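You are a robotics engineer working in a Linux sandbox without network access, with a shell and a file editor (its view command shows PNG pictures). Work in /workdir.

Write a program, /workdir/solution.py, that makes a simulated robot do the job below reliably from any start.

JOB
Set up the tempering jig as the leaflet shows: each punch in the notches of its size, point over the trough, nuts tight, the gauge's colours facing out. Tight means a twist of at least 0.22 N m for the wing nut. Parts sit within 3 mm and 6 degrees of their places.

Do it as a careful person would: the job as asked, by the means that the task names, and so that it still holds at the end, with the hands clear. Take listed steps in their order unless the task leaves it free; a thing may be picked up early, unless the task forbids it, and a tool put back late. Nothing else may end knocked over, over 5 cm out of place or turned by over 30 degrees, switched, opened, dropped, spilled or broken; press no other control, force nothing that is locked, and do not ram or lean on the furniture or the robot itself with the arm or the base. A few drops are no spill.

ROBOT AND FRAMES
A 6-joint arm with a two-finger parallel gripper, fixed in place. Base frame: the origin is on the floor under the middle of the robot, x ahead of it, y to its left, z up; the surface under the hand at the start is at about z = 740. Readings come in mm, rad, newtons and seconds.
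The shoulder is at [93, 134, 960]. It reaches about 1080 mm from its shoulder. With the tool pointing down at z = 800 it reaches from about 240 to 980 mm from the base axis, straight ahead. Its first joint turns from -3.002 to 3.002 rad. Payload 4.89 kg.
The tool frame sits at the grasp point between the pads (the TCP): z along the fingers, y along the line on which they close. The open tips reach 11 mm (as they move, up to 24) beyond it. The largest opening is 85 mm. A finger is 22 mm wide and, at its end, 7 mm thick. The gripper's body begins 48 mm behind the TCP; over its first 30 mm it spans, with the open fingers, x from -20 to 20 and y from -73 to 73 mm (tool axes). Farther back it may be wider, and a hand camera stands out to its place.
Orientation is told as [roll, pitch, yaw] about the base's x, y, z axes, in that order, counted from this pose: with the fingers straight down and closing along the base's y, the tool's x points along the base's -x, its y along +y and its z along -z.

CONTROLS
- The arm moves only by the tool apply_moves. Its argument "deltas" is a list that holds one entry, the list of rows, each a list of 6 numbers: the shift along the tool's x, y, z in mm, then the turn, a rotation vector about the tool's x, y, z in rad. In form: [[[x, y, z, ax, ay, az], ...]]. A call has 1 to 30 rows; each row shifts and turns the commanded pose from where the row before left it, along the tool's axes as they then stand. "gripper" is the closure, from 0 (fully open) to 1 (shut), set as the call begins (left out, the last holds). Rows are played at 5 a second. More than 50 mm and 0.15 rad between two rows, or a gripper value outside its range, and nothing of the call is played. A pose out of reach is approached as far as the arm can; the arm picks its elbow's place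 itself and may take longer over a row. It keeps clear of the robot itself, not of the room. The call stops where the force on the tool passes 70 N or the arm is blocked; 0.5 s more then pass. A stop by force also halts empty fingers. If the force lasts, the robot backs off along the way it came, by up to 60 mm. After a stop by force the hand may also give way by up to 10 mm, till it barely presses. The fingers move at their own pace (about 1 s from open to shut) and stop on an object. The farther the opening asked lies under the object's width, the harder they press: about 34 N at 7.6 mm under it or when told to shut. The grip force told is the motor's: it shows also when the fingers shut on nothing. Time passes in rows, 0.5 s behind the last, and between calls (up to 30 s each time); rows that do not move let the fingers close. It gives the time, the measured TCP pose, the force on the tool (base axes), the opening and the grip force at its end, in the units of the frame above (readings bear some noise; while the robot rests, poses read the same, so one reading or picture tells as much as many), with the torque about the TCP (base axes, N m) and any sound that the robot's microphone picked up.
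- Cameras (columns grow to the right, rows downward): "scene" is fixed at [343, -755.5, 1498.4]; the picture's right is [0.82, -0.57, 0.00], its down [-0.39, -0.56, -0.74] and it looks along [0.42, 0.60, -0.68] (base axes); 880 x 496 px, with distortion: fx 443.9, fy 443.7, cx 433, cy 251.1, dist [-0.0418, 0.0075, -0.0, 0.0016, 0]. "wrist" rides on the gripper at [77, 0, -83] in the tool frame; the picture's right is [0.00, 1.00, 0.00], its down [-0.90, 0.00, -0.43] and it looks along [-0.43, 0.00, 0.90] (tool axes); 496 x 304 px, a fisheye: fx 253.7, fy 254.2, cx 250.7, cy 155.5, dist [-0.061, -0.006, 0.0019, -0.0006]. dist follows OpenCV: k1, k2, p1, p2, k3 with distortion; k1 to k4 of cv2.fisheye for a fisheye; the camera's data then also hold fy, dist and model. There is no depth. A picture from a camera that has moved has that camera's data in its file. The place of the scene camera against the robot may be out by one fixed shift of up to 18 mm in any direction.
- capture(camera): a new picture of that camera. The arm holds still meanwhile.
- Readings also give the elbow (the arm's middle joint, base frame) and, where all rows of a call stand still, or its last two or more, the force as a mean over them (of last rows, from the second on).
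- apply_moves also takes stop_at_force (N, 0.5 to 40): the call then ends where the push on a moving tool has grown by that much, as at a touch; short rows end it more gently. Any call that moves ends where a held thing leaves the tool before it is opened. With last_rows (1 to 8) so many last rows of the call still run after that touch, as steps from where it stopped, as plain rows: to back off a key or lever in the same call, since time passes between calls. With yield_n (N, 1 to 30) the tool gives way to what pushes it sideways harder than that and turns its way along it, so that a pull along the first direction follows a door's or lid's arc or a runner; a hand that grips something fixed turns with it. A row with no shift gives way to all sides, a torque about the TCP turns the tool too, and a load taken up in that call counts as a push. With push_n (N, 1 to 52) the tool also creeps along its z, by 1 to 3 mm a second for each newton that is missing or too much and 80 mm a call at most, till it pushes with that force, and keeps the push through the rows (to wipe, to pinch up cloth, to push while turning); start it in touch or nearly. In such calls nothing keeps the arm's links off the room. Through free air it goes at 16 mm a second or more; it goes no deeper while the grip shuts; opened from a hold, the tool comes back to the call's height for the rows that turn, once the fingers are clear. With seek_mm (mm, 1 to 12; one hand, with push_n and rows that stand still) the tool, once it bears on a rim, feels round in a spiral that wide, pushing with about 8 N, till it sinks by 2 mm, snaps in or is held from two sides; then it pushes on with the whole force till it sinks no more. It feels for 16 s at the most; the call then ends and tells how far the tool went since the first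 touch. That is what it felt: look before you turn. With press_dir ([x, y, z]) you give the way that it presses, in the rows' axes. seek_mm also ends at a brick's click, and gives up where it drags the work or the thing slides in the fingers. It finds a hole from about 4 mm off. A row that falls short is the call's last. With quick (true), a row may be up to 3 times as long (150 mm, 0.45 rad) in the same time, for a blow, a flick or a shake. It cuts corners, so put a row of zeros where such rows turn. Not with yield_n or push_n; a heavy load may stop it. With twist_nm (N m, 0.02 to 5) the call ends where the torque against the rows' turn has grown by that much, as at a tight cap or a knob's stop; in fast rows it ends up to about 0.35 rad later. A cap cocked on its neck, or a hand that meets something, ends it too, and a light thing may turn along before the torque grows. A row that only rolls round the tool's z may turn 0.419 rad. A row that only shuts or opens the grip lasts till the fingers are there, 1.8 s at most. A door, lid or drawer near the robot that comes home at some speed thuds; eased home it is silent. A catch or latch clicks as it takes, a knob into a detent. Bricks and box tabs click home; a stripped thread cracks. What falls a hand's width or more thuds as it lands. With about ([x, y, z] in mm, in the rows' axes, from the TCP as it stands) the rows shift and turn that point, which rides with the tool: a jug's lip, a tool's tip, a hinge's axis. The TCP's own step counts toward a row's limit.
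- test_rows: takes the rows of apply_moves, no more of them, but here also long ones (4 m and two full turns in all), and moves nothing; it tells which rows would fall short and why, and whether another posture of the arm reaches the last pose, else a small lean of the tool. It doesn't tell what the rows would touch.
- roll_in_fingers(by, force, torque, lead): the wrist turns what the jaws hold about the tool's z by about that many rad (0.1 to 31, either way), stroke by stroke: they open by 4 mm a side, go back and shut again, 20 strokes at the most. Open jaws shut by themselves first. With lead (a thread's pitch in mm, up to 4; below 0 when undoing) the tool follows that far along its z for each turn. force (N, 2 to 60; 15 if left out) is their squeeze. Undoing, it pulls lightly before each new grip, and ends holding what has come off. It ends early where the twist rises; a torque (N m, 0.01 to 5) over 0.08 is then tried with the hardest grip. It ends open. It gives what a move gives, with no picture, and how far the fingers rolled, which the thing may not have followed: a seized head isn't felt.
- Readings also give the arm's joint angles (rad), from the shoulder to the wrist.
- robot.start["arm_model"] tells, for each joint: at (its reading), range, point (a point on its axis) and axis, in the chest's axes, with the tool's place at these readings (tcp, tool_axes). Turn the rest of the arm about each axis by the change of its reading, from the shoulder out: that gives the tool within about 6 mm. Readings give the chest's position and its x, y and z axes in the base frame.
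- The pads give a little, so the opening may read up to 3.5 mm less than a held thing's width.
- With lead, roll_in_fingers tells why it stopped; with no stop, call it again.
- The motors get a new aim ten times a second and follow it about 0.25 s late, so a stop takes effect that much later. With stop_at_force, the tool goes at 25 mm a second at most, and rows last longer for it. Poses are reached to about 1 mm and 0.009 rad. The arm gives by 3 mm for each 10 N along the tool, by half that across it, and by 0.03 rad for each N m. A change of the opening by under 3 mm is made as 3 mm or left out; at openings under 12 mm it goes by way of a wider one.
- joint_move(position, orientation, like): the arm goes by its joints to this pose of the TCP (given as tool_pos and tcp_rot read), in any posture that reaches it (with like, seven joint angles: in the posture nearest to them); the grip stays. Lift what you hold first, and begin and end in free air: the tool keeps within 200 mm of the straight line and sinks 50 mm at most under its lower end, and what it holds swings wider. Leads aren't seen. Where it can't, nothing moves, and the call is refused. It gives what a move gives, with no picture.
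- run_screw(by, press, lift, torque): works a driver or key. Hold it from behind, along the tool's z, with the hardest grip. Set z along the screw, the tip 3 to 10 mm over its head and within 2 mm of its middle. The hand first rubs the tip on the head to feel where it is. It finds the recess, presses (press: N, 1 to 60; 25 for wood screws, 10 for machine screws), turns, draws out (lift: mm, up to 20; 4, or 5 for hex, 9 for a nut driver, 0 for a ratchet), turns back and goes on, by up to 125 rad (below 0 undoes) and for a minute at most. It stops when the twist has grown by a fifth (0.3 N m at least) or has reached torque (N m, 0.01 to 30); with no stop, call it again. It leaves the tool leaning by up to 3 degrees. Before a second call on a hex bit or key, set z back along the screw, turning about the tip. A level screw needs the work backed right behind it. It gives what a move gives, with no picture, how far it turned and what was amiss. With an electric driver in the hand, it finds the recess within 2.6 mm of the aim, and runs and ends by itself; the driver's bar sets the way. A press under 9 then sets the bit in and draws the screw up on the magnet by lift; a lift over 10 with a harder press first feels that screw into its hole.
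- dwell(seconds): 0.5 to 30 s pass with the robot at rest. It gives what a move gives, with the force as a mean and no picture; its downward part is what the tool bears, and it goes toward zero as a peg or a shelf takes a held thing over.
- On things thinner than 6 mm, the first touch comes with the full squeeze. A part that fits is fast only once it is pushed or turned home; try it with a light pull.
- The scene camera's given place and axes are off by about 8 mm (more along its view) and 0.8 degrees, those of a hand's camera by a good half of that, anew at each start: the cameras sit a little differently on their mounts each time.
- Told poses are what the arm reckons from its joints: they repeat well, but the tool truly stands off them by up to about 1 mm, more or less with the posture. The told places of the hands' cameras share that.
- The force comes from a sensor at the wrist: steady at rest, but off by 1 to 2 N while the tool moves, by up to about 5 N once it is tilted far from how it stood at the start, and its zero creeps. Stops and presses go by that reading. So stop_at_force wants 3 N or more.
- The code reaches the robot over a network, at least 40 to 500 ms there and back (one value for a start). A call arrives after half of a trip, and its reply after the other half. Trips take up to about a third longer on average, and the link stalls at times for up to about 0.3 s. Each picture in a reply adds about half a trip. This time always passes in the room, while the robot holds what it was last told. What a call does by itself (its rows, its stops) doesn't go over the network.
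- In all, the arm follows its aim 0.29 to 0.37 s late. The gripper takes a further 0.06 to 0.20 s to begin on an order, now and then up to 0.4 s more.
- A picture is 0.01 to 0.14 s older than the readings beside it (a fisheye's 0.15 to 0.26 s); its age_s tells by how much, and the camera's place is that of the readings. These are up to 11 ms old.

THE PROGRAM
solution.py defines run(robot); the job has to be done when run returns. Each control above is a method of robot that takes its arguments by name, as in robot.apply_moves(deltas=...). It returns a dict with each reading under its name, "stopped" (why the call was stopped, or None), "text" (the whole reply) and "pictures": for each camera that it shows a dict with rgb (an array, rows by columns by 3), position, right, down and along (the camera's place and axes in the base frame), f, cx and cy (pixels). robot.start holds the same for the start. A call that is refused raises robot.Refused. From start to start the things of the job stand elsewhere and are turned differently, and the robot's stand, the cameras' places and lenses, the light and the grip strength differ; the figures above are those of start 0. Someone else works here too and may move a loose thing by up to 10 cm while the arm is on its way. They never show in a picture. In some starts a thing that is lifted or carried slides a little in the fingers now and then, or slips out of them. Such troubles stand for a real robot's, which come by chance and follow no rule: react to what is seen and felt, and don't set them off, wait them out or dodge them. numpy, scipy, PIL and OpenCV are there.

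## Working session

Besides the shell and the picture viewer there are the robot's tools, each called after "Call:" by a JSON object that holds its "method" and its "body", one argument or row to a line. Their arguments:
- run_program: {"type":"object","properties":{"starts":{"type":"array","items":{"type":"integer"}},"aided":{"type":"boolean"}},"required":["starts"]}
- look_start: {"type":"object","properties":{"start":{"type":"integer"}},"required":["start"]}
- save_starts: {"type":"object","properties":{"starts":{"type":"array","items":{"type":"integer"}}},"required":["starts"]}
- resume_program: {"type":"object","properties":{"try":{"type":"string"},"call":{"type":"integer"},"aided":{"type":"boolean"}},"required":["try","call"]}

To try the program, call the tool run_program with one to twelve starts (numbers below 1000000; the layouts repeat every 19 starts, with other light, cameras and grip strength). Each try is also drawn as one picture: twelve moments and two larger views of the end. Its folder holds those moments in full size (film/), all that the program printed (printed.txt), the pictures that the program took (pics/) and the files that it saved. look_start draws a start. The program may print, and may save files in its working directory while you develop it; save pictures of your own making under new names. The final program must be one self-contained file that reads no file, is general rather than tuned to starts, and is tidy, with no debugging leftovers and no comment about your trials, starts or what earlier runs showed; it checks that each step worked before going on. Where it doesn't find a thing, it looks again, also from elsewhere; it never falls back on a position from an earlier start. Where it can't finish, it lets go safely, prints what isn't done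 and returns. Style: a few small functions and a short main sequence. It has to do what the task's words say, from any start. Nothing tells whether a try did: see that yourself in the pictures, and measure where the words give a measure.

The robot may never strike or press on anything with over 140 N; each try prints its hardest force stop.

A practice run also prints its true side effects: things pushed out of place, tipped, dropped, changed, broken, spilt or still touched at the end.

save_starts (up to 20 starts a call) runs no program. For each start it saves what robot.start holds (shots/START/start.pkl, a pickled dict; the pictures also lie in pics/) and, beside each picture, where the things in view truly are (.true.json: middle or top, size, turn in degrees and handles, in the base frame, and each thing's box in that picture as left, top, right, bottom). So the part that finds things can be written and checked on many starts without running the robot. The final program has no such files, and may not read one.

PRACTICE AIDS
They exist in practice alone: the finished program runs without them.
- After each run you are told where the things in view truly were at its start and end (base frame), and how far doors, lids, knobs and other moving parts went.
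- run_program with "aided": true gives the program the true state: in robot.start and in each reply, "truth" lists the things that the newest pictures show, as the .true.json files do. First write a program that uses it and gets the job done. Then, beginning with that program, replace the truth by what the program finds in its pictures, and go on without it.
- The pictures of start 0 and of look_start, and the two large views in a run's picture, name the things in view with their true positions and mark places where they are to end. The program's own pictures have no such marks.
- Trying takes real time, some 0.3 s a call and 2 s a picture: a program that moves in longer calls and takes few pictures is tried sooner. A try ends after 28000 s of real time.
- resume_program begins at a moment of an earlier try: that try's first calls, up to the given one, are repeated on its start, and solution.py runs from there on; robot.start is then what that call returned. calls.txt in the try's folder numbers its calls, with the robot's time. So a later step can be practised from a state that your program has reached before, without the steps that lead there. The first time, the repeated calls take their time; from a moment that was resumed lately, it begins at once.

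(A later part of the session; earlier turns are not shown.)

Call:
{"method": "run_program", "body": {
  "starts": [0,1,2,3,4,5,6,7,8,9],
  "aided": true
}}

```text
start 0: the program ran to its end; ended at 90 s after 50 calls; force stops 0; side effects: none; picture: runs/008_start0/film.png
truly, at the start (base frame, mm): tempering jig base middle [695.0, -55.0, 784.0], turned -90.0 degrees; firebrick strip middle [718.0, 150.0, 748.0], turned 1.0 degrees; copper comb middle [719.0, 191.0, 749.0], turned -1.0 degrees; steel comb middle [710.0, 250.0, 757.0], turned 0.0 degrees; quench trough middle [840.0, -45.0, 748.0], turned -90.0 degrees; small hardened punch middle [816.0, -335.0, 748.0], turned -82.0 degrees; medium hardened punch middle [378.0, -166.0, 749.0], turned 22.0 degrees; large hardened punch middle [739.0, -291.0, 751.0], turned -98.0 degrees; large hardened punch middle [639.0, -309.0, 751.0], turned -86.0 degrees; medium hardened punch middle [955.0, -322.0, 749.0], turned 3.0 degrees; small hardened punch middle [688.0, -284.0, 748.0], turned -90.0 degrees; clamp bar middle [602.0, 325.0, 751.0], turned 179.0 degrees; spacer sleeve middle [985.0, -434.0, 762.0], turned 98.0 degrees; brass collar middle [541.0, -333.0, 744.0], turned 109.0 degrees; spacer sleeve middle [627.0, -430.0, 762.0], turned 41.0 degrees; brass collar middle [514.0, -197.0, 744.0], turned 161.0 degrees
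truly, at the end (base frame, mm): tempering jig base middle [695.0, -55.0, 784.0], turned -90.0 degrees; firebrick strip middle [718.0, 150.0, 748.0], turned 1.0 degrees; copper comb middle [719.0, 191.0, 749.0], turned -1.0 degrees; steel comb middle [710.0, 250.0, 757.0], turned 0.0 degrees; quench trough middle [840.0, -45.0, 748.0], turned -90.0 degrees; small hardened punch middle [816.0, -335.0, 748.0], turned -82.0 degrees; medium hardened punch middle [378.0, -166.0, 749.0], turned 22.0 degrees; large hardened punch middle [739.0, -291.0, 751.0], turned -98.0 degrees; large hardened punch middle [639.0, -309.0, 751.0], turned -86.0 degrees; medium hardened punch middle [955.0, -322.0, 749.0], turned 3.0 degrees; small hardened punch middle [688.0, -284.0, 748.0], turned -90.0 degrees; clamp bar middle [602.0, 325.0, 751.0], turned 179.0 degrees; spacer sleeve middle [985.0, -434.0, 762.0], turned 98.0 degrees; brass collar middle [541.0, -333.0, 744.0], turned 109.0 degrees; spacer sleeve middle [627.0, -430.0, 762.0], turned 41.0 degrees; brass collar middle [514.0, -197.0, 744.0], turned 161.0 degrees
[696.7  -54.76 739.61] 0.5465275146133688

start 1: the program ran to its end; ended at 79 s after 50 calls; force stops 0; side effects: none; picture: runs/008_start1/film.png
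truly, at the start (base frame, mm): tempering jig base middle [695.0, -105.0, 784.0], turned -90.0 degrees; firebrick strip middle [758.0, 106.0, 748.0], turned -12.0 degrees; copper comb middle [729.0, 189.0, 749.0], turned -2.0 degrees; steel comb middle [558.0, 88.0, 757.0], turned 84.0 degrees; quench trough middle [846.0, -71.0, 748.0], turned -93.0 degrees; small hardened punch middle [839.0, -313.0, 748.0], turned -94.0 degrees; medium hardened punch middle [710.0, -308.0, 749.0], turned -12.0 degrees; large hardened punch middle [705.0, -372.0, 751.0], turned 4.0 degrees; large hardened punch middle [523.0, -118.0, 751.0], turned -95.0 degrees; medium hardened punch middle [921.0, -436.0, 749.0], turned 42.0 degrees; small hardened punch middle [497.0, -267.0, 748.0], turned 125.0 degrees; clamp bar middle [719.0, 235.0, 751.0], turned -1.0 degrees; spacer sleeve middle [598.0, -434.0, 762.0], turned -174.0 degrees; brass collar middle [836.0, -411.0, 744.0], turned -17.0 degrees; spacer sleeve middle [570.0, -534.0, 762.0], turned -122.0 degrees; brass collar middle [426.0, -298.0, 744.0], turned -79.0 degrees
truly, at the end (base frame, mm): tempering jig base middle [695.0, -105.0, 784.0], turned -90.0 degrees; firebrick strip middle [758.0, 106.0, 748.0], turned -12.0 degrees; copper comb middle [729.0, 189.0, 749.0], turned -2.0 degrees; steel comb middle [558.0, 88.0, 757.0], turned 84.0 degrees; quench trough middle [846.0, -71.0, 748.0], turned -93.0 degrees; small hardened punch middle [839.0, -313.0, 748.0], turned -94.0 degrees; medium hardened punch middle [710.0, -308.0, 749.0], turned -12.0 degrees; large hardened punch middle [705.0, -372.0, 751.0], turned 4.0 degrees; large hardened punch middle [523.0, -118.0, 751.0], turned -95.0 degrees; medium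 hardened punch middle [921.0, -436.0, 749.0], turned 42.0 degrees; small hardened punch middle [497.0, -267.0, 748.0], turned 125.0 degrees; clamp bar middle [719.0, 235.0, 751.0], turned -1.0 degrees; spacer sleeve middle [598.0, -434.0, 762.0], turned -174.0 degrees; brass collar middle [836.0, -411.0, 744.0], turned -17.0 degrees; spacer sleeve middle [570.0, -534.0, 762.0], turned -122.0 degrees; brass collar middle [426.0, -298.0, 744.0], turned -79.0 degrees
[ 692.83 -105.14  738.6 ] 0.474970090293144

start 2: the program ran to its end; ended at 79 s after 50 calls; force stops 0; side effects: none; picture: runs/008_start2/film.png
truly, at the start (base frame, mm): tempering jig base middle [595.0, -5.0, 784.0], turned -90.0 degrees; firebrick strip middle [510.0, 199.0, 748.0], turned -3.0 degrees; copper comb middle [681.0, 271.0, 749.0], turned 3.0 degrees; steel comb middle [616.0, 337.0, 757.0], turned 5.0 degrees; quench trough middle [740.0, 37.0, 748.0], turned -90.0 degrees; small hardened punch middle [642.0, -282.0, 748.0], turned -81.0 degrees; medium hardened punch middle [854.0, -327.0, 749.0], turned -10.0 degrees; large hardened punch middle [286.0, -72.0, 751.0], turned 170.0 degrees; large hardened punch middle [559.0, -262.0, 751.0], turned -91.0 degrees; medium hardened punch middle [712.0, -258.0, 749.0], turned -105.0 degrees; small hardened punch middle [463.0, -57.0, 748.0], turned 95.0 degrees; clamp bar middle [682.0, 405.0, 751.0], turned -173.0 degrees; spacer sleeve middle [625.0, -377.0, 762.0], turned -134.0 degrees; brass collar middle [463.0, -161.0, 744.0], turned 123.0 degrees; spacer sleeve middle [458.0, -502.0, 762.0], turned -16.0 degrees; brass collar middle [521.0, -392.0, 744.0], turned 166.0 degrees
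truly, at the end (base frame, mm): tempering jig base middle [595.0, -5.0, 784.0], turned -90.0 degrees; firebrick strip middle [510.0, 199.0, 748.0], turned -3.0 degrees; copper comb middle [681.0, 271.0, 749.0], turned 3.0 degrees; steel comb middle [616.0, 337.0, 757.0], turned 5.0 degrees; quench trough middle [740.0, 37.0, 748.0], turned -90.0 degrees; small hardened punch middle [642.0, -282.0, 748.0], turned -81.0 degrees; medium hardened punch middle [854.0, -327.0, 749.0], turned -10.0 degrees; large hardened punch middle [286.0, -72.0, 751.0], turned 170.0 degrees; large hardened punch middle [559.0, -262.0, 751.0], turned -91.0 degrees; medium hardened punch middle [712.0, -258.0, 749.0], turned -105.0 degrees; small hardened punch middle [463.0, -57.0, 748.0], turned 95.0 degrees; clamp bar middle [682.0, 405.0, 751.0], turned -173.0 degrees; spacer sleeve middle [625.0, -377.0, 762.0], turned -134.0 degrees; brass collar middle [463.0, -161.0, 744.0], turned 123.0 degrees; spacer sleeve middle [458.0, -502.0, 762.0], turned -16.0 degrees; brass collar middle [521.0, -392.0, 744.0], turned 166.0 degrees
[590.56   1.92 740.77] 0.5894177200812303

start 3: the program ran to its end; ended at 77 s after 50 calls; force stops 0; side effects: none; picture: runs/008_start3/film.png
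truly, at the start (base frame, mm): tempering jig base middle [695.0, -105.0, 784.0], turned -90.0 degrees; firebrick strip middle [618.0, 100.0, 748.0], turned 175.0 degrees; copper comb middle [803.0, 151.0, 749.0], turned 1.0 degrees; steel comb middle [682.0, 193.0, 757.0], turned 2.0 degrees; quench trough middle [842.0, -62.0, 748.0], turned -92.0 degrees; small hardened punch middle [787.0, -304.0, 748.0], turned -168.0 degrees; medium hardened punch middle [511.0, -353.0, 749.0], turned 90.0 degrees; large hardened punch middle [486.0, -165.0, 751.0], turned 138.0 degrees; large hardened punch middle [463.0, -253.0, 751.0], turned -172.0 degrees; medium hardened punch middle [973.0, -522.0, 749.0], turned 30.0 degrees; small hardened punch middle [678.0, -400.0, 748.0], turned -94.0 degrees; clamp bar middle [775.0, 254.0, 751.0], turned -10.0 degrees; spacer sleeve middle [536.0, -607.0, 762.0], turned 106.0 degrees; brass collar middle [642.0, -492.0, 744.0], turned 105.0 degrees; spacer sleeve middle [776.0, -429.0, 762.0], turned 117.0 degrees; brass collar middle [814.0, -357.0, 744.0], turned -136.0 degrees
truly, at the end (base frame, mm): tempering jig base middle [695.0, -105.0, 784.0], turned -90.0 degrees; firebrick strip middle [618.0, 100.0, 748.0], turned 175.0 degrees; copper comb middle [803.0, 151.0, 749.0], turned 1.0 degrees; steel comb middle [682.0, 193.0, 757.0], turned 2.0 degrees; quench trough middle [842.0, -62.0, 748.0], turned -92.0 degrees; small hardened punch middle [787.0, -304.0, 748.0], turned -168.0 degrees; medium hardened punch middle [511.0, -353.0, 749.0], turned 90.0 degrees; large hardened punch middle [486.0, -165.0, 751.0], turned 138.0 degrees; large hardened punch middle [463.0, -253.0, 751.0], turned -172.0 degrees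; medium hardened punch middle [973.0, -522.0, 749.0], turned 30.0 degrees; small hardened punch middle [678.0, -400.0, 748.0], turned -94.0 degrees; clamp bar middle [775.0, 254.0, 751.0], turned -10.0 degrees; spacer sleeve middle [536.0, -607.0, 762.0], turned 106.0 degrees; brass collar middle [642.0, -492.0, 744.0], turned 105.0 degrees; spacer sleeve middle [776.0, -429.0, 762.0], turned 117.0 degrees; brass collar middle [814.0, -357.0, 744.0], turned -136.0 degrees
[ 695.27 -105.35  740.17] 0.6174200294673837

start 4: the program ran to its end; ended at 65 s after 47 calls; force stops 0; side effects: none; picture: runs/008_start4/film.png
truly, at the start (base frame, mm): tempering jig base middle [645.0, -205.0, 784.0], turned -90.0 degrees; firebrick strip middle [565.0, -9.0, 748.0], turned -9.0 degrees; copper comb middle [655.0, 64.0, 749.0], turned 4.0 degrees; steel comb middle [610.0, 108.0, 757.0], turned 1.0 degrees; quench trough middle [797.0, -209.0, 748.0], turned -93.0 degrees; small hardened punch middle [744.0, -445.0, 748.0], turned -95.0 degrees; medium hardened punch middle [585.0, -478.0, 749.0], turned -4.0 degrees; large hardened punch middle [603.0, -388.0, 751.0], turned -5.0 degrees; large hardened punch middle [473.0, -251.0, 751.0], turned 59.0 degrees; medium hardened punch middle [788.0, -460.0, 749.0], turned -85.0 degrees; small hardened punch middle [966.0, -508.0, 748.0], turned 66.0 degrees; clamp bar middle [689.0, 151.0, 751.0], turned -4.0 degrees; spacer sleeve middle [561.0, -680.0, 762.0], turned -173.0 degrees; brass collar middle [534.0, -529.0, 744.0], turned 158.0 degrees; spacer sleeve middle [434.0, -396.0, 762.0], turned -5.0 degrees; brass collar middle [675.0, -525.0, 744.0], turned 88.0 degrees
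truly, at the end (base frame, mm): tempering jig base middle [645.0, -205.0, 784.0], turned -90.0 degrees; firebrick strip middle [565.0, -9.0, 748.0], turned -9.0 degrees; copper comb middle [655.0, 64.0, 749.0], turned 4.0 degrees; steel comb middle [610.0, 108.0, 757.0], turned 1.0 degrees; quench trough middle [797.0, -209.0, 748.0], turned -93.0 degrees; small hardened punch middle [744.0, -445.0, 748.0], turned -95.0 degrees; medium hardened punch middle [585.0, -478.0, 749.0], turned -4.0 degrees; large hardened punch middle [603.0, -388.0, 751.0], turned -5.0 degrees; large hardened punch middle [473.0, -251.0, 751.0], turned 59.0 degrees; medium hardened punch middle [788.0, -460.0, 749.0], turned -85.0 degrees; small hardened punch middle [966.0, -508.0, 748.0], turned 66.0 degrees; clamp bar middle [689.0, 151.0, 751.0], turned -4.0 degrees; spacer sleeve middle [561.0, -680.0, 762.0], turned -173.0 degrees; brass collar middle [534.0, -529.0, 744.0], turned 158.0 degrees; spacer sleeve middle [434.0, -396.0, 762.0], turned -5.0 degrees; brass collar middle [675.0, -525.0, 744.0], turned 88.0 degrees
[ 644.25 -206.29  740.38] 0.5713091203388467
unreach [ 654.04 -295.27  866.99]

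start 5: the program ran to its end; ended at 70 s after 47 calls; force stops 0; side effects: none; picture: runs/008_start5/film.png
truly, at the start (base frame, mm): tempering jig base middle [695.0, -155.0, 784.0], turned -90.0 degrees; firebrick strip middle [746.0, 82.0, 748.0], turned 167.0 degrees; copper comb middle [523.0, 13.0, 749.0], turned 87.0 degrees; steel comb middle [690.0, 155.0, 757.0], turned -5.0 degrees; quench trough middle [840.0, -145.0, 748.0], turned -90.0 degrees; small hardened punch middle [790.0, -415.0, 748.0], turned 102.0 degrees; medium hardened punch middle [589.0, -458.0, 749.0], turned -96.0 degrees; large hardened punch middle [709.0, -427.0, 751.0], turned -97.0 degrees; large hardened punch middle [517.0, -636.0, 751.0], turned -137.0 degrees; medium hardened punch middle [841.0, -371.0, 749.0], turned -86.0 degrees; small hardened punch middle [470.0, -195.0, 748.0], turned 140.0 degrees; clamp bar middle [690.0, 202.0, 751.0], turned -1.0 degrees; spacer sleeve middle [646.0, -334.0, 762.0], turned 76.0 degrees; brass collar middle [540.0, -518.0, 744.0], turned -61.0 degrees; spacer sleeve middle [664.0, -509.0, 762.0], turned -12.0 degrees; brass collar middle [655.0, -426.0, 744.0], turned 45.0 degrees
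truly, at the end (base frame, mm): tempering jig base middle [695.0, -155.0, 784.0], turned -90.0 degrees; firebrick strip middle [746.0, 82.0, 748.0], turned 167.0 degrees; copper comb middle [523.0, 13.0, 749.0], turned 87.0 degrees; steel comb middle [690.0, 155.0, 757.0], turned -5.0 degrees; quench trough middle [840.0, -145.0, 748.0], turned -90.0 degrees; small hardened punch middle [790.0, -415.0, 748.0], turned 102.0 degrees; medium hardened punch middle [589.0, -458.0, 749.0], turned -96.0 degrees; large hardened punch middle [709.0, -427.0, 751.0], turned -97.0 degrees; large hardened punch middle [517.0, -636.0, 751.0], turned -137.0 degrees; medium hardened punch middle [841.0, -371.0, 749.0], turned -86.0 degrees; small hardened punch middle [470.0, -195.0, 748.0], turned 140.0 degrees; clamp bar middle [690.0, 202.0, 751.0], turned -1.0 degrees; spacer sleeve middle [646.0, -334.0, 762.0], turned 76.0 degrees; brass collar middle [540.0, -518.0, 744.0], turned -61.0 degrees; spacer sleeve middle [664.0, -509.0, 762.0], turned -12.0 degrees; brass collar middle [655.0, -426.0, 744.0], turned 45.0 degrees
[ 695.75 -155.42  738.87] 0.45416898474138956
unreach [ 705.55 -244.39  865.47]

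start 6: the program ran to its end; ended at 72 s after 50 calls; force stops 0; side effects: none; picture: runs/008_start6/film.png
truly, at the start (base frame, mm): tempering jig base middle [695.0, -5.0, 784.0], turned -90.0 degrees; firebrick strip middle [679.0, 172.0, 748.0], turned 1.0 degrees; copper comb middle [830.0, 489.0, 749.0], turned -6.0 degrees; steel comb middle [706.0, 262.0, 757.0], turned 175.0 degrees; quench trough middle [840.0, 5.0, 748.0], turned -90.0 degrees; small hardened punch middle [797.0, -260.0, 748.0], turned -87.0 degrees; medium hardened punch middle [548.0, 36.0, 749.0], turned -95.0 degrees; large hardened punch middle [722.0, -253.0, 751.0], turned -92.0 degrees; large hardened punch middle [388.0, -376.0, 751.0], turned -178.0 degrees; medium hardened punch middle [907.0, -282.0, 749.0], turned -173.0 degrees; small hardened punch middle [648.0, -268.0, 748.0], turned 60.0 degrees; clamp bar middle [773.0, 351.0, 751.0], turned 0.0 degrees; spacer sleeve middle [786.0, -505.0, 762.0], turned 98.0 degrees; brass collar middle [510.0, -123.0, 744.0], turned -20.0 degrees; spacer sleeve middle [401.0, -217.0, 762.0], turned 136.0 degrees; brass collar middle [527.0, -427.0, 744.0], turned -124.0 degrees
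truly, at the end (base frame, mm): tempering jig base middle [695.0, -5.0, 784.0], turned -90.0 degrees; firebrick strip middle [679.0, 172.0, 748.0], turned 1.0 degrees; steel comb middle [706.0, 262.0, 757.0], turned 175.0 degrees; quench trough middle [840.0, 5.0, 748.0], turned -90.0 degrees; small hardened punch middle [797.0, -260.0, 748.0], turned -87.0 degrees; medium hardened punch middle [548.0, 36.0, 749.0], turned -95.0 degrees; large hardened punch middle [722.0, -253.0, 751.0], turned -92.0 degrees; large hardened punch middle [388.0, -376.0, 751.0], turned -178.0 degrees; medium hardened punch middle [907.0, -282.0, 749.0], turned -173.0 degrees; small hardened punch middle [648.0, -268.0, 748.0], turned 60.0 degrees; clamp bar middle [773.0, 351.0, 751.0], turned 0.0 degrees; spacer sleeve middle [786.0, -505.0, 762.0], turned 98.0 degrees; brass collar middle [510.0, -123.0, 744.0], turned -20.0 degrees; spacer sleeve middle [401.0, -217.0, 762.0], turned 136.0 degrees; brass collar middle [527.0, -427.0, 744.0], turned -124.0 degrees; heat cover middle [707.0, 422.0, 756.0], turned -1.0 degrees
[697.97  -4.32 740.71] 0.43302426301948316

start 7: the program ran to its end; ended at 73 s after 47 calls; force stops 0; side effects: none; picture: runs/008_start7/film.png
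truly, at the start (base frame, mm): tempering jig base middle [645.0, -155.0, 784.0], turned -90.0 degrees; firebrick strip middle [584.0, 35.0, 748.0], turned -2.0 degrees; copper comb middle [562.0, 102.0, 749.0], turned 8.0 degrees; steel comb middle [715.0, 181.0, 757.0], turned -16.0 degrees; quench trough middle [794.0, -132.0, 748.0], turned -88.0 degrees; small hardened punch middle [967.0, -425.0, 748.0], turned -25.0 degrees; medium hardened punch middle [395.0, -561.0, 749.0], turned -162.0 degrees; large hardened punch middle [538.0, -397.0, 751.0], turned 87.0 degrees; large hardened punch middle [584.0, -425.0, 751.0], turned -88.0 degrees; medium hardened punch middle [802.0, -387.0, 749.0], turned -93.0 degrees; small hardened punch middle [657.0, -410.0, 748.0], turned 60.0 degrees; clamp bar middle [700.0, 366.0, 751.0], turned 174.0 degrees; spacer sleeve middle [437.0, -385.0, 762.0], turned -16.0 degrees; brass collar middle [484.0, -335.0, 744.0], turned 6.0 degrees; spacer sleeve middle [744.0, -462.0, 762.0], turned 130.0 degrees; brass collar middle [666.0, -504.0, 744.0], turned 124.0 degrees
truly, at the end (base frame, mm): tempering jig base middle [645.0, -155.0, 784.0], turned -90.0 degrees; firebrick strip middle [584.0, 35.0, 748.0], turned -2.0 degrees; copper comb middle [562.0, 102.0, 749.0], turned 8.0 degrees; steel comb middle [715.0, 181.0, 757.0], turned -16.0 degrees; quench trough middle [794.0, -132.0, 748.0], turned -88.0 degrees; small hardened punch middle [967.0, -425.0, 748.0], turned -25.0 degrees; medium hardened punch middle [395.0, -561.0, 749.0], turned -162.0 degrees; large hardened punch middle [538.0, -397.0, 751.0], turned 87.0 degrees; large hardened punch middle [584.0, -425.0, 751.0], turned -88.0 degrees;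 medium hardened punch middle [802.0, -387.0, 749.0], turned -93.0 degrees; small hardened punch middle [657.0, -410.0, 748.0], turned 60.0 degrees; clamp bar middle [700.0, 366.0, 751.0], turned 174.0 degrees; spacer sleeve middle [437.0, -385.0, 762.0], turned -16.0 degrees; brass collar middle [484.0, -335.0, 744.0], turned 6.0 degrees; spacer sleeve middle [744.0, -462.0, 762.0], turned 130.0 degrees; brass collar middle [666.0, -504.0, 744.0], turned 124.0 degrees
[ 643.66 -155.42  739.72] 0.5831293887035833
unreach [ 653.46 -244.4   866.33]

start 8: the program ran to its end; ended at 69 s after 47 calls; force stops 0; side effects: none; picture: runs/008_start8/film.png
truly, at the start (base frame, mm): tempering jig base middle [595.0, -155.0, 784.0], turned -90.0 degrees; firebrick strip middle [615.0, 35.0, 748.0], turned 5.0 degrees; copper comb middle [633.0, 99.0, 749.0], turned -2.0 degrees; steel comb middle [668.0, 146.0, 757.0], turned -2.0 degrees; quench trough middle [740.0, -145.0, 748.0], turned -90.0 degrees; small hardened punch middle [692.0, -410.0, 748.0], turned -88.0 degrees; medium hardened punch middle [396.0, -19.0, 749.0], turned 98.0 degrees; large hardened punch middle [388.0, -577.0, 751.0], turned -167.0 degrees; large hardened punch middle [422.0, -371.0, 751.0], turned 101.0 degrees; medium hardened punch middle [752.0, -346.0, 749.0], turned -91.0 degrees; small hardened punch middle [545.0, -368.0, 748.0], turned -3.0 degrees; clamp bar middle [673.0, 203.0, 751.0], turned 4.0 degrees; spacer sleeve middle [548.0, -533.0, 762.0], turned 73.0 degrees; brass collar middle [735.0, -470.0, 744.0], turned -3.0 degrees; spacer sleeve middle [860.0, -456.0, 762.0], turned -30.0 degrees; brass collar middle [351.0, -449.0, 744.0],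 turned -24.0 degrees
truly, at the end (base frame, mm): tempering jig base middle [595.0, -155.0, 784.0], turned -90.0 degrees; firebrick strip middle [615.0, 35.0, 748.0], turned 5.0 degrees; copper comb middle [633.0, 99.0, 749.0], turned -2.0 degrees; steel comb middle [668.0, 146.0, 757.0], turned -2.0 degrees; quench trough middle [740.0, -145.0, 748.0], turned -90.0 degrees; small hardened punch middle [692.0, -410.0, 748.0], turned -88.0 degrees; medium hardened punch middle [396.0, -19.0, 749.0], turned 98.0 degrees; large hardened punch middle [388.0, -577.0, 751.0], turned -167.0 degrees; large hardened punch middle [422.0, -371.0, 751.0], turned 101.0 degrees; medium hardened punch middle [752.0, -346.0, 749.0], turned -91.0 degrees; small hardened punch middle [545.0, -368.0, 748.0], turned -3.0 degrees; clamp bar middle [673.0, 203.0, 751.0], turned 4.0 degrees; spacer sleeve middle [548.0, -533.0, 762.0], turned 73.0 degrees; brass collar middle [735.0, -470.0, 744.0], turned -3.0 degrees; spacer sleeve middle [860.0, -456.0, 762.0], turned -30.0 degrees; brass collar middle [351.0, -449.0, 744.0], turned -24.0 degrees
[ 592.33 -154.11  740.66] 0.4472636567482443
unreach [ 602.12 -243.08  867.26]

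start 9: the program ran to its end; ended at 73 s after 47 calls; force stops 0; side effects: none; picture: runs/008_start9/film.png
truly, at the start (base frame, mm): tempering jig base middle [595.0, -205.0, 784.0], turned -90.0 degrees; firebrick strip middle [638.0, -2.0, 748.0], turned 9.0 degrees; copper comb middle [563.0, 318.0, 749.0], turned -17.0 degrees; steel comb middle [630.0, 76.0, 757.0], turned 2.0 degrees; quench trough middle [737.0, -231.0, 748.0], turned -90.0 degrees; small hardened punch middle [297.0, -249.0, 748.0], turned -179.0 degrees; medium hardened punch middle [513.0, -504.0, 749.0], turned 94.0 degrees; large hardened punch middle [850.0, -544.0, 751.0], turned 104.0 degrees; large hardened punch middle [670.0, -431.0, 751.0], turned 47.0 degrees; medium hardened punch middle [755.0, -455.0, 749.0], turned -88.0 degrees; small hardened punch middle [419.0, -360.0, 748.0], turned -67.0 degrees; clamp bar middle [645.0, 146.0, 751.0], turned 1.0 degrees; spacer sleeve middle [582.0, -627.0, 762.0], turned 55.0 degrees; brass collar middle [500.0, -612.0, 744.0], turned -90.0 degrees; spacer sleeve middle [470.0, -673.0, 762.0], turned 109.0 degrees; brass collar middle [268.0, -564.0, 744.0], turned 116.0 degrees
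truly, at the end (base frame, mm): tempering jig base middle [595.0, -205.0, 784.0], turned -90.0 degrees; firebrick strip middle [638.0, -2.0, 748.0], turned 9.0 degrees; copper comb middle [563.0, 318.0, 749.0], turned -17.0 degrees; steel comb middle [630.0, 76.0, 757.0], turned 2.0 degrees; quench trough middle [737.0, -231.0, 748.0], turned -90.0 degrees; small hardened punch middle [297.0, -249.0, 748.0], turned -179.0 degrees; medium hardened punch middle [513.0, -504.0, 749.0], turned 94.0 degrees; large hardened punch middle [850.0, -544.0, 751.0], turned 104.0 degrees; large hardened punch middle [670.0, -431.0, 751.0], turned 47.0 degrees; medium hardened punch middle [755.0, -455.0, 749.0], turned -88.0 degrees; small hardened punch middle [419.0, -360.0, 748.0], turned -67.0 degrees; clamp bar middle [645.0, 146.0, 751.0], turned 1.0 degrees; spacer sleeve middle [582.0, -627.0, 762.0], turned 55.0 degrees; brass collar middle [500.0, -612.0, 744.0], turned -90.0 degrees; spacer sleeve middle [470.0, -673.0, 762.0], turned 109.0 degrees; brass collar middle [268.0, -564.0, 744.0], turned 116.0 degrees
[ 590.75 -204.43  740.2 ] 0.5781735866466938
unreach [ 600.55 -293.4   866.8 ]
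```

Call:
{"method": "run_program", "body": {
  "starts": [10,11,12,13,14,15,16,17,18],
  "aided": true
}}

```text
start 10: the program ran to its end; ended at 68 s after 47 calls; force stops 0; side effects: none; picture: runs/009_start10/film.png
truly, at the start (base frame, mm): tempering jig base middle [695.0, -205.0, 784.0], turned -90.0 degrees; firebrick strip middle [528.0, -19.0, 748.0], turned 85.0 degrees; copper comb middle [745.0, 15.0, 749.0], turned -173.0 degrees; steel comb middle [831.0, 80.0, 757.0], turned -9.0 degrees; quench trough middle [840.0, -195.0, 748.0], turned -90.0 degrees; small hardened punch middle [785.0, -447.0, 748.0], turned -92.0 degrees; medium hardened punch middle [458.0, -213.0, 749.0], turned 74.0 degrees; large hardened punch middle [563.0, -449.0, 751.0], turned 86.0 degrees; large hardened punch middle [379.0, -511.0, 751.0], turned -86.0 degrees; medium hardened punch middle [832.0, -447.0, 749.0], turned 88.0 degrees; small hardened punch middle [667.0, -499.0, 748.0], turned 31.0 degrees; clamp bar middle [655.0, 135.0, 751.0], turned 2.0 degrees; spacer sleeve middle [506.0, -495.0, 762.0], turned -148.0 degrees; brass collar middle [829.0, -685.0, 744.0], turned 91.0 degrees; spacer sleeve middle [617.0, -409.0, 762.0], turned 43.0 degrees; brass collar middle [459.0, -652.0, 744.0], turned 88.0 degrees
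truly, at the end (base frame, mm): tempering jig base middle [695.0, -205.0, 784.0], turned -90.0 degrees; firebrick strip middle [528.0, -19.0, 748.0], turned 85.0 degrees; copper comb middle [745.0, 15.0, 749.0], turned -173.0 degrees; steel comb middle [831.0, 80.0, 757.0], turned -9.0 degrees; quench trough middle [840.0, -195.0, 748.0], turned -90.0 degrees; small hardened punch middle [785.0, -447.0, 748.0], turned -92.0 degrees; medium hardened punch middle [458.0, -213.0, 749.0], turned 74.0 degrees; large hardened punch middle [563.0, -449.0, 751.0], turned 86.0 degrees; large hardened punch middle [379.0, -511.0, 751.0], turned -86.0 degrees; medium hardened punch middle [832.0, -447.0, 749.0], turned 88.0 degrees; small hardened punch middle [667.0, -499.0, 748.0], turned 31.0 degrees; clamp bar middle [655.0, 135.0, 751.0], turned 2.0 degrees; spacer sleeve middle [506.0, -495.0, 762.0], turned -148.0 degrees; brass collar middle [829.0, -685.0, 744.0], turned 91.0 degrees; spacer sleeve middle [617.0, -409.0, 762.0], turned 43.0 degrees; brass collar middle [459.0, -652.0, 744.0], turned 88.0 degrees
[ 695.41 -207.14  740.76] 0.41731845054623234
unreach [ 705.21 -296.11  867.37]

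start 11: the program ran to its end; ended at 75 s after 47 calls; force stops 0; side effects: none; picture: runs/009_start11/film.png
truly, at the start (base frame, mm): tempering jig base middle [645.0, -105.0, 784.0], turned -90.0 degrees; firebrick strip middle [641.0, 86.0, 748.0], turned 5.0 degrees; copper comb middle [682.0, 160.0, 749.0], turned 3.0 degrees; steel comb middle [652.0, 211.0, 757.0], turned -1.0 degrees; quench trough middle [790.0, -95.0, 748.0], turned -90.0 degrees; small hardened punch middle [762.0, -380.0, 748.0], turned -84.0 degrees; medium hardened punch middle [439.0, -231.0, 749.0], turned 57.0 degrees; large hardened punch middle [689.0, -360.0, 751.0], turned -89.0 degrees; large hardened punch middle [584.0, -402.0, 751.0], turned -79.0 degrees; medium hardened punch middle [875.0, -386.0, 749.0], turned 128.0 degrees; small hardened punch middle [641.0, -398.0, 748.0], turned -85.0 degrees; clamp bar middle [742.0, 256.0, 751.0], turned 0.0 degrees; spacer sleeve middle [847.0, -520.0, 762.0], turned 29.0 degrees; brass collar middle [812.0, -285.0, 744.0], turned -84.0 degrees; spacer sleeve middle [486.0, -370.0, 762.0], turned 19.0 degrees; brass collar middle [359.0, -358.0, 744.0], turned 90.0 degrees
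truly, at the end (base frame, mm): tempering jig base middle [645.0, -105.0, 784.0], turned -90.0 degrees; firebrick strip middle [641.0, 86.0, 748.0], turned 5.0 degrees; copper comb middle [682.0, 160.0, 749.0], turned 3.0 degrees; steel comb middle [652.0, 211.0, 757.0], turned -1.0 degrees; quench trough middle [790.0, -95.0, 748.0], turned -90.0 degrees; small hardened punch middle [762.0, -380.0, 748.0], turned -84.0 degrees; medium hardened punch middle [439.0, -231.0, 749.0], turned 57.0 degrees; large hardened punch middle [689.0, -360.0, 751.0], turned -89.0 degrees; large hardened punch middle [584.0, -402.0, 751.0], turned -79.0 degrees; medium hardened punch middle [875.0, -386.0, 749.0], turned 128.0 degrees; small hardened punch middle [641.0, -398.0, 748.0], turned -85.0 degrees; clamp bar middle [742.0, 256.0, 751.0], turned 0.0 degrees; spacer sleeve middle [847.0, -520.0, 762.0], turned 29.0 degrees; brass collar middle [812.0, -285.0, 744.0], turned -84.0 degrees; spacer sleeve middle [486.0, -370.0, 762.0], turned 19.0 degrees; brass collar middle [359.0, -358.0, 744.0], turned 90.0 degrees
[ 644.09 -104.93  740.25] 0.6004246533445248
unreach [ 653.88 -193.91  866.85]

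start 12: the program ran to its end; ended at 77 s after 50 calls; force stops 0; side effects: none; picture: runs/009_start12/film.png
truly, at the start (base frame, mm): tempering jig base middle [695.0, -55.0, 784.0], turned -90.0 degrees; firebrick strip middle [667.0, 145.0, 748.0], turned -2.0 degrees; copper comb middle [622.0, 422.0, 749.0], turned -171.0 degrees; steel comb middle [645.0, 213.0, 757.0], turned -169.0 degrees; quench trough middle [840.0, -45.0, 748.0], turned -90.0 degrees; small hardened punch middle [611.0, -301.0, 748.0], turned -69.0 degrees; medium hardened punch middle [541.0, -345.0, 749.0], turned 95.0 degrees; large hardened punch middle [741.0, -328.0, 751.0], turned -86.0 degrees; large hardened punch middle [913.0, -462.0, 751.0], turned 7.0 degrees; medium hardened punch middle [937.0, -327.0, 749.0], turned -145.0 degrees; small hardened punch middle [511.0, 45.0, 748.0], turned -171.0 degrees; clamp bar middle [738.0, 286.0, 751.0], turned -1.0 degrees; spacer sleeve middle [558.0, -459.0, 762.0], turned -106.0 degrees; brass collar middle [543.0, -586.0, 744.0], turned -39.0 degrees; spacer sleeve middle [392.0, -376.0, 762.0], turned 61.0 degrees; brass collar middle [552.0, -208.0, 744.0], turned -137.0 degrees
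truly, at the end (base frame, mm): tempering jig base middle [695.0, -55.0, 784.0], turned -90.0 degrees; firebrick strip middle [667.0, 145.0, 748.0], turned -2.0 degrees; copper comb middle [622.0, 422.0, 749.0], turned -171.0 degrees; steel comb middle [645.0, 213.0, 757.0], turned -169.0 degrees; quench trough middle [840.0, -45.0, 748.0], turned -90.0 degrees; small hardened punch middle [611.0, -301.0, 748.0], turned -69.0 degrees; medium hardened punch middle [541.0, -345.0, 749.0], turned 95.0 degrees; large hardened punch middle [741.0, -328.0, 751.0], turned -86.0 degrees; large hardened punch middle [913.0, -462.0, 751.0], turned 7.0 degrees; medium hardened punch middle [937.0, -327.0, 749.0], turned -145.0 degrees; small hardened punch middle [511.0, 45.0, 748.0], turned -171.0 degrees; clamp bar middle [738.0, 286.0, 751.0], turned -1.0 degrees; spacer sleeve middle [558.0, -459.0, 762.0], turned -106.0 degrees; spacer sleeve middle [392.0, -376.0, 762.0], turned 61.0 degrees; brass collar middle [552.0, -208.0, 744.0], turned -137.0 degrees; heat cover middle [760.0, 352.0, 756.0], turned -2.0 degrees
[696.51 -54.46 739.86] 0.49558913854736925

start 13: the program ran to its end; ended at 76 s after 47 calls; force stops 0; side effects: none; picture: runs/009_start13/film.png
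truly, at the start (base frame, mm): tempering jig base middle [645.0, -155.0, 784.0], turned -90.0 degrees; firebrick strip middle [503.0, 41.0, 748.0], turned 2.0 degrees; copper comb middle [640.0, 88.0, 749.0], turned -4.0 degrees; steel comb middle [668.0, 134.0, 757.0], turned -179.0 degrees; quench trough middle [801.0, -157.0, 748.0], turned -87.0 degrees; small hardened punch middle [742.0, -388.0, 748.0], turned -91.0 degrees; medium hardened punch middle [528.0, -430.0, 749.0], turned -84.0 degrees; large hardened punch middle [656.0, -410.0, 751.0], turned -62.0 degrees; large hardened punch middle [576.0, -391.0, 751.0], turned -95.0 degrees; medium hardened punch middle [794.0, -424.0, 749.0], turned 109.0 degrees; small hardened punch middle [396.0, -227.0, 748.0], turned 167.0 degrees; clamp bar middle [688.0, 192.0, 751.0], turned -7.0 degrees; spacer sleeve middle [853.0, -655.0, 762.0], turned -150.0 degrees; brass collar middle [533.0, -573.0, 744.0], turned 125.0 degrees; spacer sleeve middle [477.0, -421.0, 762.0], turned 134.0 degrees; brass collar middle [414.0, -285.0, 744.0], turned -130.0 degrees
truly, at the end (base frame, mm): tempering jig base middle [645.0, -155.0, 784.0], turned -90.0 degrees; firebrick strip middle [503.0, 41.0, 748.0], turned 2.0 degrees; copper comb middle [640.0, 88.0, 749.0], turned -4.0 degrees; steel comb middle [668.0, 134.0, 757.0], turned -179.0 degrees; quench trough middle [801.0, -157.0, 748.0], turned -87.0 degrees; small hardened punch middle [742.0, -388.0, 748.0], turned -91.0 degrees; medium hardened punch middle [528.0, -430.0, 749.0], turned -84.0 degrees; large hardened punch middle [656.0, -410.0, 751.0], turned -62.0 degrees; large hardened punch middle [576.0, -391.0, 751.0], turned -95.0 degrees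; medium hardened punch middle [794.0, -424.0, 749.0], turned 109.0 degrees; small hardened punch middle [396.0, -227.0, 748.0], turned 167.0 degrees; clamp bar middle [688.0, 192.0, 751.0], turned -7.0 degrees; spacer sleeve middle [853.0, -655.0, 762.0], turned -150.0 degrees; brass collar middle [533.0, -573.0, 744.0], turned 125.0 degrees; spacer sleeve middle [477.0, -421.0, 762.0], turned 134.0 degrees; brass collar middle [414.0, -285.0, 744.0], turned -130.0 degrees
[ 644.33 -155.3   739.84] 0.6276820467036307
unreach [ 654.13 -244.28  866.44]

start 14: the program ran to its end; ended at 77 s after 47 calls; force stops 0; side effects: none; picture: runs/009_start14/film.png
truly, at the start (base frame, mm): tempering jig base middle [645.0, -155.0, 784.0], turned -90.0 degrees; firebrick strip middle [595.0, 43.0, 748.0], turned -6.0 degrees; copper comb middle [713.0, 102.0, 749.0], turned 1.0 degrees; steel comb middle [654.0, 143.0, 757.0], turned 4.0 degrees; quench trough middle [796.0, -96.0, 748.0], turned -87.0 degrees; small hardened punch middle [771.0, -416.0, 748.0], turned -110.0 degrees; medium hardened punch middle [561.0, -461.0, 749.0], turned -81.0 degrees; large hardened punch middle [694.0, -420.0, 751.0], turned -81.0 degrees; large hardened punch middle [505.0, -650.0, 751.0], turned -96.0 degrees; medium hardened punch middle [922.0, -452.0, 749.0], turned -46.0 degrees; small hardened punch middle [421.0, -408.0, 748.0], turned 56.0 degrees; clamp bar middle [750.0, 195.0, 751.0], turned 2.0 degrees; spacer sleeve middle [368.0, -515.0, 762.0], turned 38.0 degrees; brass collar middle [410.0, -180.0, 744.0], turned 80.0 degrees; spacer sleeve middle [831.0, -648.0, 762.0], turned 38.0 degrees; brass collar middle [641.0, -338.0,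 744.0], turned 45.0 degrees
truly, at the end (base frame, mm): tempering jig base middle [645.0, -155.0, 784.0], turned -90.0 degrees; firebrick strip middle [595.0, 43.0, 748.0], turned -6.0 degrees; copper comb middle [713.0, 102.0, 749.0], turned 1.0 degrees; steel comb middle [654.0, 143.0, 757.0], turned 4.0 degrees; quench trough middle [796.0, -96.0, 748.0], turned -87.0 degrees; small hardened punch middle [771.0, -416.0, 748.0], turned -110.0 degrees; medium hardened punch middle [561.0, -461.0, 749.0], turned -81.0 degrees; large hardened punch middle [694.0, -420.0, 751.0], turned -81.0 degrees; large hardened punch middle [505.0, -650.0, 751.0], turned -96.0 degrees; small hardened punch middle [421.0, -408.0, 748.0], turned 56.0 degrees; clamp bar middle [750.0, 195.0, 751.0], turned 2.0 degrees; spacer sleeve middle [368.0, -515.0, 762.0], turned 38.0 degrees; brass collar middle [410.0, -180.0, 744.0], turned 80.0 degrees; spacer sleeve middle [831.0, -648.0, 762.0], turned 38.0 degrees; brass collar middle [641.0, -338.0, 744.0], turned 45.0 degrees; heat cover middle [686.0, 323.0, 756.0], turned 17.0 degrees
[ 644.78 -155.62  740.68] 0.648332714225094
unreach [ 654.58 -244.6   867.28]

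start 15: the program ran to its end; ended at 79 s after 47 calls; force stops 0; side effects: none; picture: runs/009_start15/film.png
truly, at the start (base frame, mm): tempering jig base middle [645.0, -155.0, 784.0], turned -90.0 degrees; firebrick strip middle [618.0, 40.0, 748.0], turned -6.0 degrees; copper comb middle [427.0, 48.0, 749.0], turned 99.0 degrees; steel comb middle [727.0, 125.0, 757.0], turned 162.0 degrees; quench trough middle [790.0, -131.0, 748.0], turned -91.0 degrees; small hardened punch middle [493.0, -432.0, 748.0], turned -10.0 degrees; medium hardened punch middle [430.0, -153.0, 749.0], turned 114.0 degrees; large hardened punch middle [689.0, -410.0, 751.0], turned -89.0 degrees; large hardened punch middle [427.0, -290.0, 751.0], turned 152.0 degrees; medium hardened punch middle [931.0, -489.0, 749.0], turned 77.0 degrees; small hardened punch middle [581.0, -380.0, 748.0], turned -4.0 degrees; clamp bar middle [679.0, 204.0, 751.0], turned -1.0 degrees; spacer sleeve middle [687.0, -533.0, 762.0], turned -39.0 degrees; brass collar middle [802.0, -315.0, 744.0], turned -162.0 degrees; spacer sleeve middle [464.0, -644.0, 762.0], turned -69.0 degrees; brass collar middle [842.0, -469.0, 744.0], turned -149.0 degrees
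truly, at the end (base frame, mm): tempering jig base middle [645.0, -155.0, 784.0], turned -90.0 degrees; firebrick strip middle [618.0, 40.0, 748.0], turned -6.0 degrees; copper comb middle [427.0, 48.0, 749.0], turned 99.0 degrees; steel comb middle [727.0, 125.0, 757.0], turned 162.0 degrees; quench trough middle [790.0, -131.0, 748.0], turned -91.0 degrees; small hardened punch middle [493.0, -432.0, 748.0], turned -10.0 degrees; medium hardened punch middle [430.0, -153.0, 749.0], turned 114.0 degrees; large hardened punch middle [689.0, -410.0, 751.0], turned -89.0 degrees; large hardened punch middle [427.0, -290.0, 751.0], turned 152.0 degrees; medium hardened punch middle [931.0, -489.0, 749.0], turned 77.0 degrees; small hardened punch middle [581.0, -380.0, 748.0], turned -4.0 degrees; clamp bar middle [679.0, 204.0, 751.0], turned -1.0 degrees; spacer sleeve middle [687.0, -533.0, 762.0], turned -39.0 degrees; brass collar middle [802.0, -315.0, 744.0], turned -162.0 degrees; spacer sleeve middle [464.0, -644.0, 762.0], turned -69.0 degrees; brass collar middle [842.0, -469.0, 744.0], turned -149.0 degrees
[ 646.81 -153.9   739.43] 0.5830237568825587
unreach [ 656.61 -242.87  866.03]

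start 16: the program ran to its end; ended at 73 s after 50 calls; force stops 0; side effects: none; picture: runs/009_start16/film.png
truly, at the start (base frame, mm): tempering jig base middle [695.0, -55.0, 784.0], turned -90.0 degrees; firebrick strip middle [726.0, 141.0, 748.0], turned 173.0 degrees; copper comb middle [730.0, 198.0, 749.0], turned -3.0 degrees; steel comb middle [707.0, 283.0, 757.0], turned -14.0 degrees; quench trough middle [840.0, -45.0, 748.0], turned -90.0 degrees; small hardened punch middle [794.0, -320.0, 748.0], turned -90.0 degrees; medium hardened punch middle [508.0, -285.0, 749.0], turned -95.0 degrees; large hardened punch middle [436.0, -439.0, 751.0], turned -173.0 degrees; large hardened punch middle [431.0, -211.0, 751.0], turned -115.0 degrees; medium hardened punch middle [845.0, -239.0, 749.0], turned -78.0 degrees; small hardened punch middle [541.0, -101.0, 748.0], turned -104.0 degrees; clamp bar middle [765.0, 458.0, 751.0], turned -162.0 degrees; spacer sleeve middle [679.0, -306.0, 762.0], turned 139.0 degrees; brass collar middle [914.0, -419.0, 744.0], turned 115.0 degrees; spacer sleeve middle [550.0, -421.0, 762.0], turned 70.0 degrees; brass collar middle [617.0, -351.0, 744.0], turned -10.0 degrees
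truly, at the end (base frame, mm): tempering jig base middle [695.0, -55.0, 784.0], turned -90.0 degrees; firebrick strip middle [726.0, 141.0, 748.0], turned 173.0 degrees; copper comb middle [730.0, 198.0, 749.0], turned -3.0 degrees; steel comb middle [707.0, 283.0, 757.0], turned -14.0 degrees; quench trough middle [840.0, -45.0, 748.0], turned -90.0 degrees; small hardened punch middle [794.0, -320.0, 748.0], turned -90.0 degrees; medium hardened punch middle [508.0, -285.0, 749.0], turned -95.0 degrees; large hardened punch middle [436.0, -439.0, 751.0], turned -173.0 degrees; large hardened punch middle [431.0, -211.0, 751.0], turned -115.0 degrees; medium hardened punch middle [845.0, -239.0, 749.0], turned -78.0 degrees; small hardened punch middle [541.0, -101.0, 748.0], turned -104.0 degrees; clamp bar middle [765.0, 458.0, 751.0], turned -162.0 degrees; spacer sleeve middle [679.0, -306.0, 762.0], turned 139.0 degrees; brass collar middle [914.0, -419.0, 744.0], turned 115.0 degrees; spacer sleeve middle [550.0, -421.0, 762.0], turned 70.0 degrees; brass collar middle [617.0, -351.0, 744.0], turned -10.0 degrees
[693.36 -54.37 740.22] 0.6168161033035706

start 17: the program ran to its end; ended at 74 s after 47 calls; force stops 0; side effects: none; picture: runs/009_start17/film.png
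truly, at the start (base frame, mm): tempering jig base middle [645.0, -105.0, 784.0], turned -90.0 degrees; firebrick strip middle [685.0, 109.0, 748.0], turned 0.0 degrees; copper comb middle [628.0, 158.0, 749.0], turned 3.0 degrees; steel comb middle [674.0, 198.0, 757.0], turned 0.0 degrees; quench trough middle [804.0, -69.0, 748.0], turned -89.0 degrees; small hardened punch middle [777.0, -358.0, 748.0], turned -55.0 degrees; medium hardened punch middle [456.0, 61.0, 749.0], turned 61.0 degrees; large hardened punch middle [659.0, -360.0, 751.0], turned -87.0 degrees; large hardened punch middle [609.0, -369.0, 751.0], turned -88.0 degrees; medium hardened punch middle [901.0, -450.0, 749.0], turned -59.0 degrees; small hardened punch middle [344.0, -415.0, 748.0], turned -27.0 degrees; clamp bar middle [656.0, 247.0, 751.0], turned -1.0 degrees; spacer sleeve middle [402.0, -569.0, 762.0], turned -26.0 degrees; brass collar middle [842.0, -546.0, 744.0], turned 113.0 degrees; spacer sleeve middle [515.0, -352.0, 762.0], turned -154.0 degrees; brass collar middle [468.0, -446.0, 744.0], turned 176.0 degrees
truly, at the end (base frame, mm): tempering jig base middle [645.0, -105.0, 784.0], turned -90.0 degrees; firebrick strip middle [685.0, 109.0, 748.0], turned 0.0 degrees; copper comb middle [628.0, 158.0, 749.0], turned 3.0 degrees; steel comb middle [674.0, 198.0, 757.0], turned 0.0 degrees; quench trough middle [804.0, -69.0, 748.0], turned -89.0 degrees; small hardened punch middle [777.0, -358.0, 748.0], turned -55.0 degrees; medium hardened punch middle [456.0, 61.0, 749.0], turned 61.0 degrees; large hardened punch middle [659.0, -360.0, 751.0], turned -87.0 degrees; large hardened punch middle [609.0, -369.0, 751.0], turned -88.0 degrees; medium hardened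 punch middle [901.0, -450.0, 749.0], turned -59.0 degrees; small hardened punch middle [344.0, -415.0, 748.0], turned -27.0 degrees; clamp bar middle [656.0, 247.0, 751.0], turned -1.0 degrees; spacer sleeve middle [402.0, -569.0, 762.0], turned -26.0 degrees; brass collar middle [842.0, -546.0, 744.0], turned 113.0 degrees; spacer sleeve middle [515.0, -352.0, 762.0], turned -154.0 degrees; brass collar middle [468.0, -446.0, 744.0], turned 176.0 degrees
[ 640.94 -104.13  740.09] 0.6589465254466398
unreach [ 650.74 -193.11  866.69]

start 18: the program ran to its end; ended at 77 s after 47 calls; force stops 0; side effects: none; picture: runs/009_start18/film.png
truly, at the start (base frame, mm): tempering jig base middle [645.0, -105.0, 784.0], turned -90.0 degrees; firebrick strip middle [666.0, 83.0, 748.0], turned 4.0 degrees; copper comb middle [743.0, 151.0, 749.0], turned -7.0 degrees; steel comb middle [415.0, 147.0, 757.0], turned -154.0 degrees; quench trough middle [799.0, -92.0, 748.0], turned -90.0 degrees; small hardened punch middle [737.0, -353.0, 748.0], turned -92.0 degrees; medium hardened punch middle [416.0, -185.0, 749.0], turned -78.0 degrees; large hardened punch middle [679.0, -354.0, 751.0], turned -84.0 degrees; large hardened punch middle [555.0, -350.0, 751.0], turned -81.0 degrees; medium hardened punch middle [805.0, -350.0, 749.0], turned -88.0 degrees; small hardened punch middle [468.0, -516.0, 748.0], turned -109.0 degrees; clamp bar middle [640.0, 242.0, 751.0], turned 3.0 degrees; spacer sleeve middle [505.0, -277.0, 762.0], turned -109.0 degrees; brass collar middle [792.0, -600.0, 744.0], turned 16.0 degrees; spacer sleeve middle [685.0, -501.0, 762.0], turned 32.0 degrees; brass collar middle [391.0, -332.0, 744.0], turned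 36.0 degrees
truly, at the end (base frame, mm): tempering jig base middle [645.0, -105.0, 784.0], turned -90.0 degrees; firebrick strip middle [666.0, 83.0, 748.0], turned 4.0 degrees; copper comb middle [743.0, 151.0, 749.0], turned -7.0 degrees; steel comb middle [415.0, 147.0, 757.0], turned -154.0 degrees; quench trough middle [799.0, -92.0, 748.0], turned -90.0 degrees; small hardened punch middle [737.0, -353.0, 748.0], turned -92.0 degrees; medium hardened punch middle [416.0, -185.0, 749.0], turned -78.0 degrees; large hardened punch middle [679.0, -354.0, 751.0], turned -84.0 degrees; large hardened punch middle [555.0, -350.0, 751.0], turned -81.0 degrees; medium hardened punch middle [805.0, -350.0, 749.0], turned -88.0 degrees; small hardened punch middle [468.0, -516.0, 748.0], turned -109.0 degrees; clamp bar middle [640.0, 242.0, 751.0], turned 3.0 degrees; spacer sleeve middle [505.0, -277.0, 762.0], turned -109.0 degrees; brass collar middle [792.0, -600.0, 744.0], turned 16.0 degrees; spacer sleeve middle [685.0, -501.0, 762.0], turned 32.0 degrees; brass collar middle [391.0, -332.0, 744.0], turned 36.0 degrees
[ 642.52 -105.58  739.54] 0.6280463001891872
unreach [ 652.32 -194.55  866.14]
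```

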